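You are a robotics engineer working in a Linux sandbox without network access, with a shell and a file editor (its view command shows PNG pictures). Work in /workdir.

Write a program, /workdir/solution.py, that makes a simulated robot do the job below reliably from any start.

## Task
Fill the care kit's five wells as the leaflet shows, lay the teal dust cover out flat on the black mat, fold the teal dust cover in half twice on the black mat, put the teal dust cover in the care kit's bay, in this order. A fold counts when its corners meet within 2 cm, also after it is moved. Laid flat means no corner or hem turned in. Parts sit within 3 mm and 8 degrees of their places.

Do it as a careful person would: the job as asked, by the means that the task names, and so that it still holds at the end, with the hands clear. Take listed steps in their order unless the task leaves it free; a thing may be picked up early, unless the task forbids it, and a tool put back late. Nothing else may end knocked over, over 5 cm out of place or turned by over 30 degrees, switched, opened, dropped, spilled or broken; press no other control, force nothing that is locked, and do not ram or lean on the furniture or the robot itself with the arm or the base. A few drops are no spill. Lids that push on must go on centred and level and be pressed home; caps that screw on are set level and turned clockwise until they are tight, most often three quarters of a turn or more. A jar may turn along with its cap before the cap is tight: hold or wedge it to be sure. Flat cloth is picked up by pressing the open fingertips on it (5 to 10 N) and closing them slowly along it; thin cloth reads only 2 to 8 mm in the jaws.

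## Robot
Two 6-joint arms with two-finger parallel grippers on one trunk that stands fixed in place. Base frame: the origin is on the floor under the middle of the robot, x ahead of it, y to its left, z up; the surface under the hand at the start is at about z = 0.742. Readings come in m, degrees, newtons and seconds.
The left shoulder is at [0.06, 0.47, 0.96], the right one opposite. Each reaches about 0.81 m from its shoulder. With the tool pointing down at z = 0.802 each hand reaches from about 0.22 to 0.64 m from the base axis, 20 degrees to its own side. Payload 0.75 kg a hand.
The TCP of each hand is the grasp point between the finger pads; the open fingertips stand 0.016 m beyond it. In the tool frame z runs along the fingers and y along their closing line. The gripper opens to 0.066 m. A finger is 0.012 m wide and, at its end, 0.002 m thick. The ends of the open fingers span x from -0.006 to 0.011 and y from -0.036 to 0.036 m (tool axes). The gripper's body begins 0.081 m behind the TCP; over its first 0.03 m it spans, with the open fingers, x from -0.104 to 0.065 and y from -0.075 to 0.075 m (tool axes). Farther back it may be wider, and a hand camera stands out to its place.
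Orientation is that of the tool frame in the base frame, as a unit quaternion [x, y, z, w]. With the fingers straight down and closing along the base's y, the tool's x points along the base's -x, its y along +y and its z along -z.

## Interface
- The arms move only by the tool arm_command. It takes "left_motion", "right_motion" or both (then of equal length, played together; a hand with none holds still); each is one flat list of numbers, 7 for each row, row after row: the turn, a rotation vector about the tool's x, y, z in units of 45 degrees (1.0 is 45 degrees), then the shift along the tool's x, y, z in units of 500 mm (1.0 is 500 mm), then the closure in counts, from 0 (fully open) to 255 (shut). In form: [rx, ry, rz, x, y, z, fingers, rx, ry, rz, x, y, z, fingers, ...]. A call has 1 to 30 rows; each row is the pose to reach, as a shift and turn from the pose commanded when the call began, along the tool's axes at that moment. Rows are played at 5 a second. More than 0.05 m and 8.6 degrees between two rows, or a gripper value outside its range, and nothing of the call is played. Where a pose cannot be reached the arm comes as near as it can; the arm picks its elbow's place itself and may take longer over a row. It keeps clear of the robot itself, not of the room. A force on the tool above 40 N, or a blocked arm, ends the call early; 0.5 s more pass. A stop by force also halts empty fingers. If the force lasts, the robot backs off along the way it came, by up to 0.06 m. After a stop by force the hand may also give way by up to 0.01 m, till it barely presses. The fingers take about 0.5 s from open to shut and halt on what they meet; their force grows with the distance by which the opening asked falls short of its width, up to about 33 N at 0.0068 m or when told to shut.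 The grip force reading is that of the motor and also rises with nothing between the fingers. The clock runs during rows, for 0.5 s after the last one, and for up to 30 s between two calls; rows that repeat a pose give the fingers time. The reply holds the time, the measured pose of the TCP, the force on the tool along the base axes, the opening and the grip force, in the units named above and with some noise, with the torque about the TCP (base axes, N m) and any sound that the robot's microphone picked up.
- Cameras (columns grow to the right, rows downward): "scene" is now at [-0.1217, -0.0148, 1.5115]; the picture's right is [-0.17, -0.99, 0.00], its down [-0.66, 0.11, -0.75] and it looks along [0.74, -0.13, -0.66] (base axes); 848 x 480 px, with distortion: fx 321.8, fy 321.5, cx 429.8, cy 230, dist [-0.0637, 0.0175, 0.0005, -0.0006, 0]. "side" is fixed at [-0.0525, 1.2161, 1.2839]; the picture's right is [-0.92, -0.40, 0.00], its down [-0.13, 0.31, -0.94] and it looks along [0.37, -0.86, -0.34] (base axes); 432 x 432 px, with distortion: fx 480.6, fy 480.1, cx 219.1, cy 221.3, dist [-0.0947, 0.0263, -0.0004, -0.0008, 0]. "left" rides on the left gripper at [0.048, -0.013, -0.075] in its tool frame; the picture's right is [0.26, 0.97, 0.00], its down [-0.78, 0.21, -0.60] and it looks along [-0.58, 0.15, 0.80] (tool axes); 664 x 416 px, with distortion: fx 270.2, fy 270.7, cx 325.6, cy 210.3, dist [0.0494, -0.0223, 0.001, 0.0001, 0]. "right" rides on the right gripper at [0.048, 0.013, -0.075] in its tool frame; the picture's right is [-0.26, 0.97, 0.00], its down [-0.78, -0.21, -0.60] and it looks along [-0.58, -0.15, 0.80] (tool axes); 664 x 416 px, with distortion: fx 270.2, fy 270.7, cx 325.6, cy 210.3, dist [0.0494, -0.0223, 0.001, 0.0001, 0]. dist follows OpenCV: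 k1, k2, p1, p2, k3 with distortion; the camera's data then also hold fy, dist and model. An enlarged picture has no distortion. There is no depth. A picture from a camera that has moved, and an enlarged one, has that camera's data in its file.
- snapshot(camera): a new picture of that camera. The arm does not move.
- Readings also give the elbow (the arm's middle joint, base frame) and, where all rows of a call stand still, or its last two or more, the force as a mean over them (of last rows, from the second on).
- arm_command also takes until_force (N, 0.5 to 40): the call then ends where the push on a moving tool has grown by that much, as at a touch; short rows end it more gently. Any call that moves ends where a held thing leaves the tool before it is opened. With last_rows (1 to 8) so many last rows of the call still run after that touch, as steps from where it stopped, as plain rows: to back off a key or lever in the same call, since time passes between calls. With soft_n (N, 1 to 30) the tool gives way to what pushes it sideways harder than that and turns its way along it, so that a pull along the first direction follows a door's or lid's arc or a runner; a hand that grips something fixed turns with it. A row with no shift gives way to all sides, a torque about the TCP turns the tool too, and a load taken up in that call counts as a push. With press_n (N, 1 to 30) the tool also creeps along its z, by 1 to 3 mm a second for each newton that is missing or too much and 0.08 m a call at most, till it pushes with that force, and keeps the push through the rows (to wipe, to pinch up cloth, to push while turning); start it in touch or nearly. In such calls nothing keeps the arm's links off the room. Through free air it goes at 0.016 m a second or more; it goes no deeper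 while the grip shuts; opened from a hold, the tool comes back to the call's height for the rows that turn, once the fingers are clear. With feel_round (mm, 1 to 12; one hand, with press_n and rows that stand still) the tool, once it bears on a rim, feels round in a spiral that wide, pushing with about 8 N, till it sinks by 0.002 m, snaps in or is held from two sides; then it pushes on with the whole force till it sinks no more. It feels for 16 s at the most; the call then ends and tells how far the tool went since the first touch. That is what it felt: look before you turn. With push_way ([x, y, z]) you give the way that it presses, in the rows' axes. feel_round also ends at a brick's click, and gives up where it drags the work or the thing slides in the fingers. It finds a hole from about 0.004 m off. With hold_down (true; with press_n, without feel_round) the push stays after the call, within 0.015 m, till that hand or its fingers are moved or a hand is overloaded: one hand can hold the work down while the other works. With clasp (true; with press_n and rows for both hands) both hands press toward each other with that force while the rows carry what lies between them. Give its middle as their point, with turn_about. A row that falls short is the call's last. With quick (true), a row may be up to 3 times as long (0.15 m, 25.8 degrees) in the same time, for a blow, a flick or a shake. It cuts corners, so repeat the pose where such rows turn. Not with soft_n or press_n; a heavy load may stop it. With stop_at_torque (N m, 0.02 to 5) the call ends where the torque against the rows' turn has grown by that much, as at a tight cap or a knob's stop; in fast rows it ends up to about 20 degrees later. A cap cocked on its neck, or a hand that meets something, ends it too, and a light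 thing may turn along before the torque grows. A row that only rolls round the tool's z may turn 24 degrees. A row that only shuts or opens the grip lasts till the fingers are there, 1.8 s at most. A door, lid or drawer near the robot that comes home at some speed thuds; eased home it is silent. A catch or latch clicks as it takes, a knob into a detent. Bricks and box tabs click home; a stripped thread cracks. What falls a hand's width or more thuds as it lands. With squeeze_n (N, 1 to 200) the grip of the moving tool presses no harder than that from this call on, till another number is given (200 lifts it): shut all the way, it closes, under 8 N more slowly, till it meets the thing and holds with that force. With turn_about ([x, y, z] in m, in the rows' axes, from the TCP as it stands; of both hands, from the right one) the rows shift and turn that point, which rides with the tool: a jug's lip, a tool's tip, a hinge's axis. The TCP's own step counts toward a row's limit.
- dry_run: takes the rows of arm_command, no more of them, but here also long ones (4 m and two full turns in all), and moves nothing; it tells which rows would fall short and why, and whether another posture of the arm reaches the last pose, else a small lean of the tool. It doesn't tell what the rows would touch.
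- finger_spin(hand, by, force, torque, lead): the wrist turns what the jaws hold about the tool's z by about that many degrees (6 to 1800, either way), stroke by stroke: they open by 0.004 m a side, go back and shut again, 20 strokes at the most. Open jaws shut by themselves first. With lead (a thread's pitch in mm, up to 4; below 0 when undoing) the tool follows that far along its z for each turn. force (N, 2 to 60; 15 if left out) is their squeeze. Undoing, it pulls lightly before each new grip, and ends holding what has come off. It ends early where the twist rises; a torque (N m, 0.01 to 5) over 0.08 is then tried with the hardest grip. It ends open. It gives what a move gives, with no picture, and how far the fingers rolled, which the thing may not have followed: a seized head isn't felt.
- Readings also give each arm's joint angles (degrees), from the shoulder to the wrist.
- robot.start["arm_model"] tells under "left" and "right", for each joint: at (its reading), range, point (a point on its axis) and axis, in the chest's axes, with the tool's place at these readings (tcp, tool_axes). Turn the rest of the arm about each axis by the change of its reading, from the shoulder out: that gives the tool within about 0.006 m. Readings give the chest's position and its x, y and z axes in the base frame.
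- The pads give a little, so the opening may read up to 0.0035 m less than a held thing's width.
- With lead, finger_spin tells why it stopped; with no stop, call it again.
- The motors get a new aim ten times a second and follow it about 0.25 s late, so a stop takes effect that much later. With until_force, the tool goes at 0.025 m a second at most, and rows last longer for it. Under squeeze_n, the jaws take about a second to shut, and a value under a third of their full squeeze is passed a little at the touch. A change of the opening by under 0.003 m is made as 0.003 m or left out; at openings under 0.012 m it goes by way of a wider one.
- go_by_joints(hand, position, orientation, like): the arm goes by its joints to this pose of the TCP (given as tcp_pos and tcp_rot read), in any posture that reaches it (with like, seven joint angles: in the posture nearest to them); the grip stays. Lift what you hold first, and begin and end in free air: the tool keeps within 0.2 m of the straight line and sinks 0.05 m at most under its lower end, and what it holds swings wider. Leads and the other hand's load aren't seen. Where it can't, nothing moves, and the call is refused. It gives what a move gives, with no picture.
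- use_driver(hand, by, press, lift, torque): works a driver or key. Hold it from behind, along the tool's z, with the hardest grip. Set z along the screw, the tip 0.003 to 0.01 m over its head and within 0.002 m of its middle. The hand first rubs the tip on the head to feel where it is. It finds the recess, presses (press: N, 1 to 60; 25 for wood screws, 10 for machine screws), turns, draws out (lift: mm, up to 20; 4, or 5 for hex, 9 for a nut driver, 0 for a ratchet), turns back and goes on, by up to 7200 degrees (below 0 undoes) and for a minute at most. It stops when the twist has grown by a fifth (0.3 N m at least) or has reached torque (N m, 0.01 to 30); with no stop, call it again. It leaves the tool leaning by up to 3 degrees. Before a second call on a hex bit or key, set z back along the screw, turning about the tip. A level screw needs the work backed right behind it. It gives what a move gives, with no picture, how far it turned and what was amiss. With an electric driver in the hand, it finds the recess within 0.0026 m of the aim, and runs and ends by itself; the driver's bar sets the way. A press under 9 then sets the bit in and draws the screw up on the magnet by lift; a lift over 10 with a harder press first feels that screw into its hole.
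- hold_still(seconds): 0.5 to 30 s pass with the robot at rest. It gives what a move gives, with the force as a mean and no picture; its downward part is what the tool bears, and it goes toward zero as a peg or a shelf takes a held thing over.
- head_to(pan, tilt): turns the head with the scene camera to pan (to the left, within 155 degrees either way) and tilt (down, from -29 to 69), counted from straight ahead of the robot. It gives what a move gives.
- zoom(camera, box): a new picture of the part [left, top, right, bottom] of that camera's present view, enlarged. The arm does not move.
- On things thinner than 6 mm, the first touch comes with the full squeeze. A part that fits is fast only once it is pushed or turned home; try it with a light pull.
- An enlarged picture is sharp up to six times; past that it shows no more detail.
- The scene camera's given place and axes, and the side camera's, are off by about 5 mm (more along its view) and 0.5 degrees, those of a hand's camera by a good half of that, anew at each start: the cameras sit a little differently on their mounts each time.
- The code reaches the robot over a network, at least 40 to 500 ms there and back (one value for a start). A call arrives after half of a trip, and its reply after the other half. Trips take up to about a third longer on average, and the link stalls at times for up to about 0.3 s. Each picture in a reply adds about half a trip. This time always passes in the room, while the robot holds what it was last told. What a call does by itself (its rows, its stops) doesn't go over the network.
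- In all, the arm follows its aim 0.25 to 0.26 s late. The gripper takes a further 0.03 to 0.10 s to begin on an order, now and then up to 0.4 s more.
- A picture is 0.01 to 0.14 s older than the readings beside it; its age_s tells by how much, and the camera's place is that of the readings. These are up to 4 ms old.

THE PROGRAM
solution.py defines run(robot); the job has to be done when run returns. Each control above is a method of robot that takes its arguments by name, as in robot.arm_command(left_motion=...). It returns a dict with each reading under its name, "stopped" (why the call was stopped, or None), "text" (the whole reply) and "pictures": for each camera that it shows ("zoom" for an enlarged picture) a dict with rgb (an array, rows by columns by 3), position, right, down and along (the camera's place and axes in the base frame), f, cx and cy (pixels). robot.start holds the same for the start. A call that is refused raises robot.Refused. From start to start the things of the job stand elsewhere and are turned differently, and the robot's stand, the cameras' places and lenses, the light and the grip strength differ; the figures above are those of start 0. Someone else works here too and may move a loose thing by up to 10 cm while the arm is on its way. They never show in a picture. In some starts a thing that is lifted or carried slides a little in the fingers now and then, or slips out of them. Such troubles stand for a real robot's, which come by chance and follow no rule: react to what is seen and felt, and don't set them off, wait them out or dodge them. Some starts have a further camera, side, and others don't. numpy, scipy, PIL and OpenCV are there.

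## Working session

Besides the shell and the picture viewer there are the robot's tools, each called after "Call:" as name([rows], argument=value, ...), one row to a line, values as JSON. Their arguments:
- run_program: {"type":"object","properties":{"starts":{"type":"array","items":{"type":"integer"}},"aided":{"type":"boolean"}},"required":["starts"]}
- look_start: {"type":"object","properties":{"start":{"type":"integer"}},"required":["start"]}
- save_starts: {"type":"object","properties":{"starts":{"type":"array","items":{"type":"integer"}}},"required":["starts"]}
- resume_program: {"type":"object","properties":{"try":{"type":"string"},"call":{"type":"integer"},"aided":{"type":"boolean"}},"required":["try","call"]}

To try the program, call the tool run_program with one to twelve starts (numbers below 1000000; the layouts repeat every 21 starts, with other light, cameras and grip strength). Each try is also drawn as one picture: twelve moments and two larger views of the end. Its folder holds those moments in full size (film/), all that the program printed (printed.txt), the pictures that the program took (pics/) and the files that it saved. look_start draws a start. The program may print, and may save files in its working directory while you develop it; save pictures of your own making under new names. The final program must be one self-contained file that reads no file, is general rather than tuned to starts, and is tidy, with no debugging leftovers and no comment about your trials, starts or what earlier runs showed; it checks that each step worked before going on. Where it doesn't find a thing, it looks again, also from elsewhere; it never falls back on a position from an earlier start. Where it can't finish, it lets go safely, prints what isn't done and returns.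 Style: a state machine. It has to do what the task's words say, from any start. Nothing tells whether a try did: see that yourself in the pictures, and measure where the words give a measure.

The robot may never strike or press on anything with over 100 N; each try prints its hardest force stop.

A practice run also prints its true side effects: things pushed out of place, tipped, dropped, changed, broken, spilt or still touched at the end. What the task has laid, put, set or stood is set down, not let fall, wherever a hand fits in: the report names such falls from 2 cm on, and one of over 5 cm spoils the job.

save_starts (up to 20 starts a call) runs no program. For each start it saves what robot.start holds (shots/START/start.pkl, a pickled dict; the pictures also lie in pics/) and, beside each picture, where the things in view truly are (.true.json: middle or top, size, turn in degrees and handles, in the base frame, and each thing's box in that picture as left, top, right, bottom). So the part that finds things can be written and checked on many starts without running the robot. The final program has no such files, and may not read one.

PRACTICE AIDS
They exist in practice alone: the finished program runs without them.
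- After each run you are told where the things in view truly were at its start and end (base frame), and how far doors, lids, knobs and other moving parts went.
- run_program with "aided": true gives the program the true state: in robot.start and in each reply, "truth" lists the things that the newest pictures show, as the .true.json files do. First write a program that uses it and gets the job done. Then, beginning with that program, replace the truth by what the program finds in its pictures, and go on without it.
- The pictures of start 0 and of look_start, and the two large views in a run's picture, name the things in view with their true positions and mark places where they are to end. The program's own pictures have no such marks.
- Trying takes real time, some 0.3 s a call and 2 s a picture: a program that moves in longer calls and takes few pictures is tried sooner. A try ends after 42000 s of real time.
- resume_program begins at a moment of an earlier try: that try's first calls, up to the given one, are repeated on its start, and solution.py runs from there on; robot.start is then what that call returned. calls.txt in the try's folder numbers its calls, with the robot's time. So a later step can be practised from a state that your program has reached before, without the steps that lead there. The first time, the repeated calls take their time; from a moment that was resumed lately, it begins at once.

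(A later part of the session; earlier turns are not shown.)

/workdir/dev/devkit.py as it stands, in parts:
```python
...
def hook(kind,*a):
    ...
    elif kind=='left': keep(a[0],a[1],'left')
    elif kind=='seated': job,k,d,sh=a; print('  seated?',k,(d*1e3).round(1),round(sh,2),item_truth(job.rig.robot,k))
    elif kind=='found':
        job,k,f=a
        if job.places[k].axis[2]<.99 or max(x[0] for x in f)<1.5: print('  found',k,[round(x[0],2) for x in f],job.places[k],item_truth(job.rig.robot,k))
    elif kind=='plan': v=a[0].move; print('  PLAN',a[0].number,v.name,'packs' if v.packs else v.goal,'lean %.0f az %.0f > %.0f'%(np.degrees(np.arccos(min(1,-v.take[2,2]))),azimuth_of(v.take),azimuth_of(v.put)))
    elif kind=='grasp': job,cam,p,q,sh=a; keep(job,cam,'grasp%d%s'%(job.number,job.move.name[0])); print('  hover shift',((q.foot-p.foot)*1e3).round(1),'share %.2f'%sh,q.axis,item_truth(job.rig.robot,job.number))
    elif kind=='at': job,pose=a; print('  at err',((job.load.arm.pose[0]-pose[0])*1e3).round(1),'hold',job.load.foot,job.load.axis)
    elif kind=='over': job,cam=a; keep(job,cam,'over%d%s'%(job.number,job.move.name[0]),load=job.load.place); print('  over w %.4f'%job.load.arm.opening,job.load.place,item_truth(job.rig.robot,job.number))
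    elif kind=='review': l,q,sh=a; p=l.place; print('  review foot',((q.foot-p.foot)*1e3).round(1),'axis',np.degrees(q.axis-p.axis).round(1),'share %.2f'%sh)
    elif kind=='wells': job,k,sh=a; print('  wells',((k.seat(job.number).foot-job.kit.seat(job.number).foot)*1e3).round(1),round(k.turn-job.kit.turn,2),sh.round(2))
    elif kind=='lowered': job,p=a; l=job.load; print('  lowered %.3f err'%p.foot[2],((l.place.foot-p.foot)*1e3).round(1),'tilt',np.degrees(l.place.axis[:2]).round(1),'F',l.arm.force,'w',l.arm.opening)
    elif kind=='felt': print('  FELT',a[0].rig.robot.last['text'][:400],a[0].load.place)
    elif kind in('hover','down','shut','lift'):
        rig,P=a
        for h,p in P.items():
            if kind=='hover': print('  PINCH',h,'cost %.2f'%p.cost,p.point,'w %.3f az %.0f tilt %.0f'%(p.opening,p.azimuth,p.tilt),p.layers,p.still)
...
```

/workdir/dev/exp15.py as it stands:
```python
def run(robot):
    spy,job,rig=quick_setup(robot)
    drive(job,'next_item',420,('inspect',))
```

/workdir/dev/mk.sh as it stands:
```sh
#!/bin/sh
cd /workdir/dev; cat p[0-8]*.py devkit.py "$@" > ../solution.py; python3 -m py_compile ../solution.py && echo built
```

```bash
cd /workdir/dev; sed -i 's/load=job.load.place);/load=tuple(job.load.place));/' devkit.py; ./mk.sh exp15.py
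```

```text
built
```

Call:
run_program(starts=[0,2,5], aided=true)

```text
start 0: the program ran to its end; ended at 424 s after 225 calls; force stops 0; side effects: none; picture: runs/027_start0/film.png
truly, at the start (base frame, m): small grease tub middle [0.309, 0.429, 0.764], turned 64.0 degrees; oil dropper bottle middle [0.455, 0.404, 0.789], turned -153.0 degrees; spare tap tube middle [0.472, 0.466, 0.784], turned -106.0 degrees; push grease gun middle [0.605, 0.455, 0.789], turned 47.0 degrees; fuse vial middle [0.557, 0.459, 0.768], turned -100.0 degrees; teal dust cover middle [0.506, 0.051, 0.767], its own corners [[0.529, 0.1, 0.743], [0.612, 0.043, 0.744], [0.464, 0.088, 0.779], [0.361, 0.024, 0.743]], 18% lying open; black mat top [0.48, 0.12, 0.742], turned -90.0 degrees; care kit's bay top [0.515, -0.275, 0.744], turned -90.0 degrees; care kit case middle [0.482, -0.275, 0.757], turned -90.0 degrees
truly, at the end (base frame, m): small grease tub middle [0.335, -0.056, 0.766], turned 138.0 degrees; oil dropper bottle middle [0.334, -0.246, 0.793], turned 132.0 degrees; spare tap tube middle [0.334, -0.289, 0.788], turned -134.0 degrees; push grease gun middle [0.625, -0.335, 0.758], turned -144.0 degrees; fuse vial middle [0.557, 0.459, 0.768], turned -100.0 degrees; teal dust cover middle [0.506, 0.051, 0.767], its own corners [[0.529, 0.1, 0.743], [0.612, 0.043, 0.744], [0.464, 0.088, 0.779], [0.361, 0.024, 0.743]], 18% lying open; black mat top [0.48, 0.12, 0.742], turned -90.0 degrees; care kit's bay top [0.52, -0.279, 0.744], turned -90.0 degrees; care kit case middle [0.487, -0.279, 0.757], turned -90.0 degrees

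start 2: the program ran to its end; ended at 341 s after 178 calls; force stops 0; side effects: none; picture: runs/027_start2/film.png
truly, at the start (base frame, m): small grease tub middle [0.314, 0.096, 0.764], turned -86.0 degrees; oil dropper bottle middle [0.376, 0.255, 0.789], turned -178.0 degrees; spare tap tube middle [0.378, 0.164, 0.784], turned -102.0 degrees; push grease gun middle [0.469, 0.33, 0.789], turned 18.0 degrees; fuse vial middle [0.549, 0.128, 0.768], turned 152.0 degrees; teal dust cover middle [0.489, -0.123, 0.767], its own corners [[0.524, -0.077, 0.743], [0.592, -0.155, 0.743], [0.504, -0.099, 0.806], [0.324, -0.089, 0.743]], 21% lying open; black mat top [0.48, -0.18, 0.742], turned -90.0 degrees; care kit's bay top [0.515, -0.575, 0.744], turned -90.0 degrees; care kit case middle [0.482, -0.575, 0.757], turned -90.0 degrees; care kit leaflet middle [0.801, -0.129, 0.873], turned -92.0 degrees
truly, at the end (base frame, m): small grease tub middle [0.332, -0.487, 0.768], turned -86.0 degrees; oil dropper bottle middle [0.332, -0.54, 0.793], turned 17.0 degrees; spare tap tube middle [0.332, -0.582, 0.788], turned -101.0 degrees; push grease gun middle [0.29, 0.007, 0.755], turned 66.0 degrees; fuse vial middle [0.549, 0.128, 0.768], turned 152.0 degrees; teal dust cover middle [0.489, -0.123, 0.767], its own corners [[0.524, -0.077, 0.743], [0.592, -0.155, 0.743], [0.504, -0.099, 0.806], [0.324, -0.089, 0.743]], 21% lying open; black mat top [0.48, -0.18, 0.742], turned -90.0 degrees; care kit's bay top [0.516, -0.573, 0.744], turned -90.0 degrees; care kit case middle [0.483, -0.573, 0.757], turned -90.0 degrees

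start 5: the program ran to its end; ended at 394 s after 254 calls; force stops 0; side effects: none; picture: runs/027_start5/film.png
truly, at the start (base frame, m): small grease tub middle [0.421, 0.277, 0.764], turned -158.0 degrees; oil dropper bottle middle [0.341, 0.247, 0.789], turned -169.0 degrees; spare tap tube middle [0.401, 0.357, 0.784], turned -85.0 degrees; push grease gun middle [0.429, 0.191, 0.789], turned 27.0 degrees; fuse vial middle [0.29, 0.202, 0.768], turned -23.0 degrees; teal dust cover middle [0.522, -0.07, 0.766], its own corners [[0.559, -0.017, 0.743], [0.627, -0.089, 0.743], [0.496, -0.043, 0.797], [0.359, -0.088, 0.743]], 21% lying open; black mat top [0.48, -0.08, 0.742], turned -90.0 degrees; care kit's bay top [0.515, -0.475, 0.744], turned -90.0 degrees; care kit case middle [0.482, -0.475, 0.757], turned -90.0 degrees
truly, at the end (base frame, m): small grease tub middle [0.341, -0.38, 0.78], turned 120.0 degrees; oil dropper bottle middle [0.311, -0.41, 0.788], turned -163.0 degrees; spare tap tube middle [0.332, -0.476, 0.788], turned -118.0 degrees; push grease gun middle [0.332, -0.517, 0.793], turned 3.0 degrees; fuse vial middle [0.331, -0.56, 0.772], turned -85.0 degrees; teal dust cover middle [0.522, -0.07, 0.766], its own corners [[0.559, -0.017, 0.743], [0.627, -0.089, 0.743], [0.496, -0.043, 0.797], [0.359, -0.088, 0.743]], 21% lying open; black mat top [0.48, -0.08, 0.742], turned -90.0 degrees; care kit's bay top [0.518, -0.47, 0.744], turned -91.0 degrees; care kit case middle [0.485, -0.469, 0.757], turned -91.0 degrees
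```

```bash
cd /workdir/runs; cat 027_start0/out.txt | cut -c1-200
```

```text
== STATE next_item 7 t 7
  kit [ 0.3324 -0.2708] 0.43 [0.83 1.   1.   1.   1.  ] true bay [0.515, -0.275, 0.744]
== STATE plan_item 9 t 7
  PLAN 0 left Place(foot=array([ 0.3304, -0.0441,  0.742 ]), axis=array([0., 0., 1.])) lean 10 az -75 > -15
== STATE grasp 9 t 7
  hover shift [ 1.  -0.5  0. ] share 0.93 [0. 0. 1.] ([0.309, 0.429, 0.764], 0)
  at err [-0.2 -0.6 -0.2] hold [0.0105 0.     0.0481] [-0.1753 -0.     -0.9845]
== STATE deliver 15 t 22
  over w 0.0483 Place(foot=array([ 0.3297, -0.0434,  0.7622]), axis=array([ 0.0035, -0.0015,  1.    ])) ([0.328, -0.049, 0.787], 0)
  review foot [-2.4  0.2  1.6] axis [ 1.5 -0.4 -0. ] share 1.00
== STATE set_down 17 t 27
  lowered 0.747 err [ 0.5  0.8 -0.2] tilt [0.1 0.1] F [ 2.7 -3.2  4.5] w 0.0483
  lowered 0.739 err [ 1.6 -0.4  3.8] tilt [-0.5  0. ] F [-9.6 21.5  8.7] w 0.0483
== STATE plan_item 20 t 32
  PLAN 0 right packs lean 0 az 60 > 45
== STATE grasp 20 t 32
  hover shift [1.6 0.8 0. ] share 0.83 [0. 0. 1.] ([0.332, -0.05, 0.766], 0)
  at err [-0.2 -0.5 -0.4] hold [0.0023 0.     0.0486] [ 0.0027 -0.     -1.    ]
== STATE deliver 25 t 42
  over w 0.0483 Place(foot=array([ 0.3288, -0.1841,  0.7906]), axis=array([0.008 , 0.0074, 0.9999])) ([0.327, -0.19, 0.816], 1)
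  review foot [-1. -1.  2.] axis [ 0.6  0.6 -0. ] share 0.90
  wells [ 0.7 -0.1  0. ] -0.18 [0.   1.   0.73 0.17 0.  ]
== STATE insert 27 t 45
  lowered 0.779 err [ 0.4 -1.1  0.8] tilt [-0.1  0.2] F [0.8 2.  5. ] w 0.0483
  lowered 0.771 err [ 0.1  0.1 -0.4] tilt [0.1 0.1] F [1.4 0.8 4.3] w 0.0483
  lowered 0.757 err [0.5 0.8 0.3] tilt [-0.1 -0.2] F [2.7 1.2 5.2] w 0.0483
  lowered 0.741 err [0.1 0.1 3.5] tilt [-0.1 -0.1] F [-1.9 -2.1 13.7] w 0.0483
== STATE next_item 32 t 52
  kit [ 0.3336 -0.2698] 0.18 [0. 1. 1. 1. 1.] true bay [0.516, -0.275, 0.744]
  seated? 0 [ 0.  -0.   0.4] 0.57 ([0.331, -0.188, 0.768], 0)
== STATE plan_item 35 t 57
  PLAN 1 left Place(foot=array([ 0.3104, -0.0241,  0.742 ]), axis=array([0., 0., 1.])) lean 0 az 30 > -60
== STATE grasp 35 t 57
  hover shift [ 0.3 -0.2  0. ] share 0.63 [0. 0. 1.] ([0.455, 0.404, 0.789], 0)
  at err [-0.6 -0.2 -0.4] hold [ 0.0023 -0.      0.0546] [ 0.002 -0.    -1.   ]
== STATE deliver 41 t 68
  over w 0.0315 Place(foot=array([ 0.3104, -0.0222,  0.7619]), axis=array([ 0.0016, -0.0037,  1.    ])) ([0.31, -0.028, 0.811], 0)
  review foot [ 0.3 -0.8 -0. ] axis [-0.5  0.8 -0. ] share 0.93
== STATE set_down 43 t 73
  lowered 0.747 err [-1.1  0.5 -1.8] tilt [0.1 0. ] F [-10.4  23.8   1.7] w 0.0315
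  lowered 0.739 err [ 1.7 -2.7  2.9] tilt [-0.3  0.2] F [-12.4  24.8   4.4] w 0.0315
== STATE plan_item 46 t 76
  PLAN 1 right packs lean 0 az 60 > 75
== STATE grasp 46 t 76
  hover shift [ 0.2 -0.1  0. ] share 1.00 [0. 0. 1.] ([0.311, -0.032, 0.791], 0)
  at err [ 0.2 -0.8 -0.9] hold [0.0022 0.     0.0541] [ 0.0044 -0.     -1.    ]
== STATE deliver 52 t 88
  over w 0.0313 Place(foot=array([ 0.3338, -0.2355,  0.7977]), axis=array([-0.0036,  0.0002,  1.    ])) ([0.331, -0.241, 0.846], 0)
  review foot [0.7 3.5 0.1] axis [-1.  -3.9 -0.1] share 0.67
  wells [-0.5  0.4  0. ] 0.49 [0.  0.5 1.  0.  0. ]
== STATE insert 54 t 91
  lowered 0.779 err [-0.9 -2.5 -2. ] tilt [ 0.5 -0. ] F [ -9.8 -10.3   1.4] w 0.0313
  lowered 0.771 err [-0.6 -0.9 -1.3] tilt [0.1 0.2] F [2.8 1.6 5.7] w 0.0313
  lowered 0.757 err [1.4 1.9 1.7] tilt [-0.2 -0.6] F [3.7 2.4 5.2] w 0.0311
  lowered 0.741 err [ 0.3 -0.2  3.8] tilt [ 0.1 -0. ] F [-10.1  -9.1  14.1] w 0.0311
== STATE next_item 61 t 100
  kit [ 0.3335 -0.2702] 0.41 [0. 0. 1. 1. 1.] true bay [0.516, -0.275, 0.744]
  seated? 0 [ 0.  -0.   0.8] 0.57 ([0.331, -0.189, 0.768], 0)
  seated? 1 [ 0.1  0.2 -0.5] 0.47 ([0.331, -0.241, 0.793], 0)
== STATE plan_item 64 t 104
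  PLAN 2 left Place(foot=array([ 0.3104, -0.0241,  0.742 ]), axis=array([0., 0., 1.])) lean 0 az 0 > -60
== STATE grasp 64 t 104
  hover shift [-0.1 -0.3  0. ] share 1.00 [0. 0. 1.] ([0.472, 0.466, 0.784], 0)
  at err [-1.6 -0.3 -1.8] hold [0.0007 0.     0.0772] [ 0.0087  0.     -1.    ]
== STATE deliver 70 t 115
  over w 0.0197 Place(foot=array([ 0.3086, -0.0237,  0.7616]), axis=array([-0.0018,  0.0015,  1.    ])) ([0.308, -0.031, 0.806], 1)
  review foot [-0.8  0.   2. ] axis [ 0.4 -0.7 -0. ] share 1.00
== STATE set_down 72 t 120
  lowered 0.747 err [-2.   2.9 -5.1] tilt [ 0.4 -0.5] F [ 2.  -6.4  7.8] w 0.0197
  lowered 0.739 err [ 1.2 -1.2  2.5] tilt [-0.3  0.3] F [-3.1  5.8  7.1] w 0.0197
== STATE plan_item 75 t 124
  PLAN 2 right packs lean 0 az 60 > 90
== STATE grasp 75 t 124
  hover shift [-0.3  2.5  0. ] share 1.00 [0. 0. 1.] ([0.31, -0.029, 0.786], 0)
  at err [-0.7  0.2 -2.3] hold [ 0.0025 -0.      0.0767] [ 0.0038  0.     -1.    ]
== STATE deliver 81 t 135
  over w 0.0199 Place(foot=array([ 0.3335, -0.2771,  0.7985]), axis=array([-0.0026, -0.0026,  1.    ])) ([0.331, -0.284, 0.842], 1)
  review foot [ 0.1  3.  -0.3] axis [ 0.  -2.8 -0.1] share 0.63
  wells [-0.4  0.3  0. ] -0.02 [0.   0.   0.6  0.83 0.  ]
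== STATE insert 83 t 139
  lowered 0.779 err [ 1.   0.2 -2. ] tilt [ 0.1 -0.1] F [-8.8 -9.   1. ] w 0.0199
  lowered 0.771 err [ 0.1 -0.6  0.6] tilt [0.  0.4] F [ 1.3 -0.4  5.8] w 0.0199
  lowered 0.757 err [2.8 4.5 6.3] tilt [-0.5 -1. ] F [ 0.5  2.8 18.5] w 0.0199
   [stopped] 89 stopped in row 3 (right hand): it sank and bears again, or is held from two sides; the commanded pose is now the measured one
  FELT t: 148.7
left_tcp_pos: [0.309, 0.6052, 1.06]
left_tcp_rot: [-0.255, 0.967, -0.024, 0.007]
left_wrist_force: [-0.4, 0.2, -0.5]
left_mean force: [4.44, 2.26, -0.35]
left_torque: [-0.02, -0.31, 0.02]
left_width: 0.0428
left_gripper_force: 0.0
left_joint angles: [-30.6, -14.4, 0.0, 105.6, 2.9, 88.8, -1.2]
left_elbow: [0.0451, 0.4611, 1.2651]
right_tcp_pos: [0.334, -0.274, 0.8173]
right_tcp_rot: [-0.7, Place(foot=array([ 0.3364, -0.2738,  0.7399]), axis=array([0.0124, 0.0116, 0.9999]))
  lowered 0.741 err [ 0.1  0.1 -1.1] tilt [ 0.2 -0.3] F [11.5  8.1 -2.3] w 0.0199
== STATE next_item 91 t 152
  kit [ 0.333  -0.2703] 1.15 [0.1  0.33 0.23 1.   1.  ] true bay [0.517, -0.275, 0.744]
  seated? 0 [0.1 0.2 3.8] 0.57 ([0.332, -0.189, 0.768], 0)
  seated? 1 [0.2 0.4 1.8] 0.43 ([0.332, -0.241, 0.793], 0)
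  seated? 2 [0.1 0.1 2.7] 0.53 ([0.331, -0.284, 0.788], 0)
== STATE search 96 t 158
  found 0 [np.float64(0.94)] Place(foot=array([ 0.3303, -0.1773,  0.74  ]), axis=array([0., 0., 1.])) ([0.332, -0.189, 0.768], 0)
== STATE plan_item 106 t 176
  PLAN 0 right packs lean 0 az -60 > 60
== STATE grasp 106 t 176
  hover shift [ 21.2 -15.    9. ] share 0.82 [-0.4521  0.2126  0.8662] ([0.332, -0.189, 0.768], 0)
== STATE plan_item 109 t 181
  PLAN 0 right packs lean 20 az -218 > -60
== STATE grasp 109 t 181
  hover shift [-2.1  2.7  2. ] share 0.75 [-0.4345  0.1733  0.8838] ([0.332, -0.189, 0.768], 0)
  at err [-0.7 -0.5  0.3] hold [ 0.01   -0.      0.0488] [-0.1728  0.     -0.985 ]
== STATE deliver 115 t 196
  over w 0.0489 Place(foot=array([ 0.3295, -0.1812,  0.7955]), axis=array([ 0.0013, -0.004 ,  1.    ])) ([0.333, -0.192, 0.819], 27)
  review foot [ 0.5 -1.6  2.5] axis [-0.8  1.4 -0. ] share 0.40
  wells [-1.  -3.6  0. ] 0.0 [0.37 0.   0.   0.   0.  ]
== STATE insert 118 t 208
  lowered 0.779 err [-1.6  1.2 -1.4] tilt [-0.   0.2] F [1.6 3.2 5.6] w 0.0489
  lowered 0.771 err [-0.1  0.1  1.7] tilt [-0.   0.1] F [0.3 2.9 5.8] w 0.0489
  lowered 0.757 err [-1.6  4.5  6.8] tilt [-0.6 -0.6] F [-2.4  3.3 17.2] w 0.0487
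   [stopped] 125 stopped in row 3 (right hand): it sank and bears again, or is held from two sides; the commanded pose is now the measured one
  FELT t: 220.9
left_tcp_pos: [0.3095, 0.6056, 1.0587]
left_tcp_rot: [-0.253, 0.967, -0.025, 0.006]
left_wrist_force: [4.0, 2.2, 4.2]
left_mean force: [1.07, 0.56, -0.73]
left_torque: [-0.17, 0.27, -0.04]
left_width: 0.0659
left_gripper_force: 0.0
left_joint angles: [-30.5, -14.1, 0.0, 105.5, 2.9, 88.9, -1.2]
left_elbow: [0.0469, 0.462, 1.2651]
right_tcp_pos: [0.3262, -0.1802, 0.8023]
right_tcp_rot: [0.4 Place(foot=array([ 0.33  , -0.1722,  0.7543]), axis=array([-0.0282, -0.05  ,  0.9984]))
  lowered 0.741 err [2.5 2.1 9.4] tilt [-0.9 -0.3] F [-11.6 -14.7  19.8] w 0.0485
  lowered 0.739 err [2.  2.8 5.3] tilt [-0.4 -0.5] F [-6.5 -6.7 26.6] w 0.0475
== STATE next_item 128 t 225
  kit [ 0.3368 -0.2726] 1.24 [0.   0.3  0.37 1.   1.  ] true bay [0.521, -0.277, 0.744]
  seated? 0 [0.3 1.  5.6] -0.13 ([0.333, -0.187, 0.783], 54)
  seated? 1 [0.3 0.6 1.7] 0.43 ([0.336, -0.243, 0.793], 0)
  seated? 2 [0.2 0.3 3.1] 0.53 ([0.336, -0.286, 0.788], 0)
  found 0 [np.float64(1.1)] Place(foot=array([ 0.339, -0.176,  0.74 ]), axis=array([0., 0., 1.])) ([0.333, -0.187, 0.783], 54)
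  found 2 [np.float64(1.03)] Place(foot=array([ 0.4386, -0.3374,  0.7505]), axis=array([-0.8778,  0.4791,  0.    ])) ([0.336, -0.286, 0.788], 0)
== STATE plan_item 133 t 233
  PLAN 0 right packs lean 0 az -60 > 60
== STATE grasp 133 t 233
  hover shift [-11.4  11.6  32.2] share 0.57 [ 0.172  -0.6363  0.752 ] ([0.333, -0.187, 0.783], 54)
== STATE plan_item 136 t 239
  PLAN 0 right Place(foot=array([ 0.3304, -0.0441,  0.742 ]), axis=array([0., 0., 1.])) lean 11 az -63 > 30
== STATE grasp 136 t 239
  hover shift [1.6 0.9 1.6] share 0.62 [ 0.0874 -0.659   0.7471] ([0.333, -0.187, 0.783], 54)
  at err [-0.   0.2  0.5] hold [ 0.0169 -0.      0.0259] [-0.5898 -0.     -0.8076]
== STATE deliver 141 t 246
  over w 0.0477 Place(foot=array([ 0.3294, -0.0424,  0.7625]), axis=array([ 0.0037, -0.0013,  1.    ])) ([0.334, -0.044, 0.782], 92)
  review foot [-0.4 -0.6 -8. ] axis [-0.6 -0.3 -0. ] share 0.17
== STATE set_down 143 t 251
  lowered 0.747 err [-0.9 -1.6  0. ] tilt [0.3 0.2] F [-1.4  3.7  5.1] w 0.0477
  lowered 0.739 err [1.7 1.6 6.9] tilt [-0.3 -0.4] F [-10.  -14.9  16.5] w 0.0477
== STATE next_item 146 t 254
  kit [ 0.3365 -0.275 ] 0.87 [0.9 0.3 0.  1.  1. ] true bay [0.519, -0.278, 0.744]
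  seated? 1 [0.2 0.3 0.4] 0.43 ([0.334, -0.245, 0.793], 0)
  seated? 2 [0.1 0.1 2.3] 0.53 ([0.335, -0.288, 0.788], 0)
  found 0 [np.float64(1.7)] Place(foot=array([ 0.3588, -0.0262,  0.7665]), axis=array([-0.8787, -0.4773,  0.    ])) ([0.336, -0.044, 0.767], 90)
== STATE plan_item 149 t 260
  PLAN 0 right Place(foot=array([ 0.3304, -0.0441,  0.742 ]), axis=array([0., 0., 1.])) lean 54 az 29 > -210
== STATE grasp 149 t 260
  hover shift [-2.6 -0.9  2.8] share 0.70 [-0.8848 -0.465   0.0306] ([0.336, -0.044, 0.767], 90)
  at err [-0.  -0.4  0.5] hold [-0.0108  0.      0.026 ] [ 0.5858 -0.     -0.8104]
== STATE deliver 154 t 272
  over w 0.0475 Place(foot=array([ 0.3289, -0.0453,  0.7759]), axis=array([ 0.0076, -0.0006,  1.    ])) ([0.336, -0.056, 0.797], 4)
  review foot [ 6.5 -4.  -1.2] axis [ 3.7 -2.2 -0.2] share 1.00
== STATE set_down 157 t 281
  lowered 0.747 err [ 4.9 -5.3 27.2] tilt [ 4.2 -2.2] F [1.5 2.8 4.3] w 0.0475
  lowered 0.739 err [ 5.7 -6.2 30. ] tilt [ 4.3 -2.1] F [ -6.2 -16.    3.4] w 0.0475
== STATE next_item 160 t 285
  kit [ 0.3366 -0.2751] 0.86 [0.9 0.3 0.  1.  1. ] true bay [0.519, -0.278, 0.744]
  seated? 1 [0.2 0.3 0.3] 0.47 ([0.334, -0.245, 0.793], 0)
  seated? 2 [0.1 0.1 2.3] 0.53 ([0.335, -0.288, 0.788], 0)
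== STATE plan_item 163 t 292
  PLAN 0 right packs lean 0 az 60 > 60
== STATE grasp 163 t 292
  hover shift [0.  1.1 0. ] share 0.93 [0. 0. 1.] ([0.335, -0.056, 0.766], 0)
  at err [  6.3 -12.2  23.2] hold [-0.0058  0.      0.0728] [ 0.0184  0.     -0.9998]
SLIP the fingers missed the grease tub
== STATE recover_item 169 t 306
== STATE next_item 171 t 309
  kit [ 0.3366 -0.2751] 0.84 [0.9 0.3 0.  1.  1. ] true bay [0.519, -0.278, 0.744]
  seated? 1 [0.2 0.3 0.3] 0.43 ([0.334, -0.245, 0.793], 0)
  seated? 2 [0.1 0.1 2.3] 0.53 ([0.335, -0.288, 0.788], 0)
== STATE plan_item 174 t 315
  PLAN 3 left Place(foot=array([0.3104, 0.0159, 0.742 ]), axis=array([0., 0., 1.])) lean 10 az 0 > -45
== STATE grasp 174 t 315
  hover shift [0.1 0.1 0. ] share 0.70 [0. 0. 1.] ([0.605, 0.455, 0.789], 0)
  at err [-0.8 -1.9 -3.9] hold [0.01   0.     0.0546] [-0.169  -0.     -0.9856]
== STATE deliver 180 t 326
  over w 0.0262 Place(foot=array([0.306 , 0.0172, 0.7644]), axis=array([0.0195, 0.0017, 0.9998])) ([0.304, 0.013, 0.811], 1)
  review foot [-1.9  1.8 -0.8] axis [ 1.3 -1.3 -0.1] share 0.80
== STATE set_down 182 t 331
  lowered 0.747 err [-4.7  0.9 -3.2] tilt [1.2 0. ] F [ 2. -3.  5.] w 0.0262
  lowered 0.739 err [-3.5 -2.5  3.9] tilt [0.5 0.6] F [-4.1  9.5  8.7] w 0.0262
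== STATE plan_item 185 t 335
  PLAN 3 right packs lean 10 az 60 > 60
== STATE grasp 185 t 335
  hover shift [-1.9  1.6  0. ] share 0.80 [0. 0. 1.] ([0.304, 0.01, 0.791], 0)
  at err [ 8.9 -6.6 30.4] hold [0.0154 0.     0.089 ] [-0.1694  0.     -0.9856]
SLIP the fingers missed the grease gun
== STATE recover_item 191 t 349
== STATE next_item 193 t 352
  kit [ 0.3366 -0.2751] 0.84 [0.9 0.3 0.  1.  1. ] true bay [0.519, -0.278, 0.744]
  seated? 1 [0.2 0.3 0.3] 0.47 ([0.334, -0.245, 0.793], 0)
  seated? 2 [0.1 0.1 2.3] 0.53 ([0.335, -0.288, 0.788], 0)
== STATE plan_item 196 t 358
  PLAN 3 right packs lean 10 az 60 > 60
== STATE grasp 196 t 358
  hover shift [ 0.4 -0.3  0. ] share 0.83 [0. 0. 1.] ([0.304, 0.01, 0.791], 0)
  at err [ 8.5 -8.8 30. ] hold [0.013  0.     0.0891] [-0.1653  0.     -0.9862]
SLIP the fingers missed the grease gun
== STATE recover_item 202 t 372
== STATE next_item 204 t 376
  kit [ 0.3366 -0.2751] 0.85 [0.9 0.3 0.  1.  1. ] true bay [0.519, -0.278, 0.744]
  seated? 1 [0.2 0.3 0.1] 0.47 ([0.334, -0.245, 0.793], 0)
  seated? 2 [0.1 0.1 2.3] 0.53 ([0.335, -0.288, 0.788], 0)
== STATE plan_item 207 t 382
  PLAN 3 right packs lean 10 az 60 > 60
== STATE grasp 207 t 382
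  hover shift [ 0.1 -0.3  0. ] share 0.83 [0. 0. 1.] ([0.304, 0.01, 0.791], 0)
  at err [  8.2 -10.3  30.1] hold [0.0115 0.     0.0895] [-0.1659  0.     -0.9861]
SLIP the fingers missed the grease gun
== STATE recover_item 213 t 396
== STATE next_item 215 t 400
  kit [ 0.3366 -0.2751] 0.86 [0.9 0.3 0.  1.  1. ] true bay [0.519, -0.278, 0.744]
  seated? 1 [0.2 0.3 0.3] 0.47 ([0.334, -0.245, 0.793], 0)
  seated? 2 [0.1 0.1 2.3] 0.53 ([0.335, -0.288, 0.788], 0)
== STATE plan_item 218 t 405
  PLAN 3 right packs lean 10 az 60 > 60
== STATE grasp 218 t 405
  hover shift [ 0.5 -0.2  0. ] share 0.83 [0. 0. 1.] ([0.304, 0.011, 0.791], 0)
  at err [  7.5 -10.4  30.2] hold [0.0106 0.     0.0897] [-0.1595  0.     -0.9872]
== STATE deliver 224 t 420
   [stopped] 225 stopped in row 15 (right hand): the held thing left the tool; the commanded pose is now the measured one
   [reply] 225 heard thud
SLIP the load slipped out of the fingers
== END recover_item 225 423.9
```

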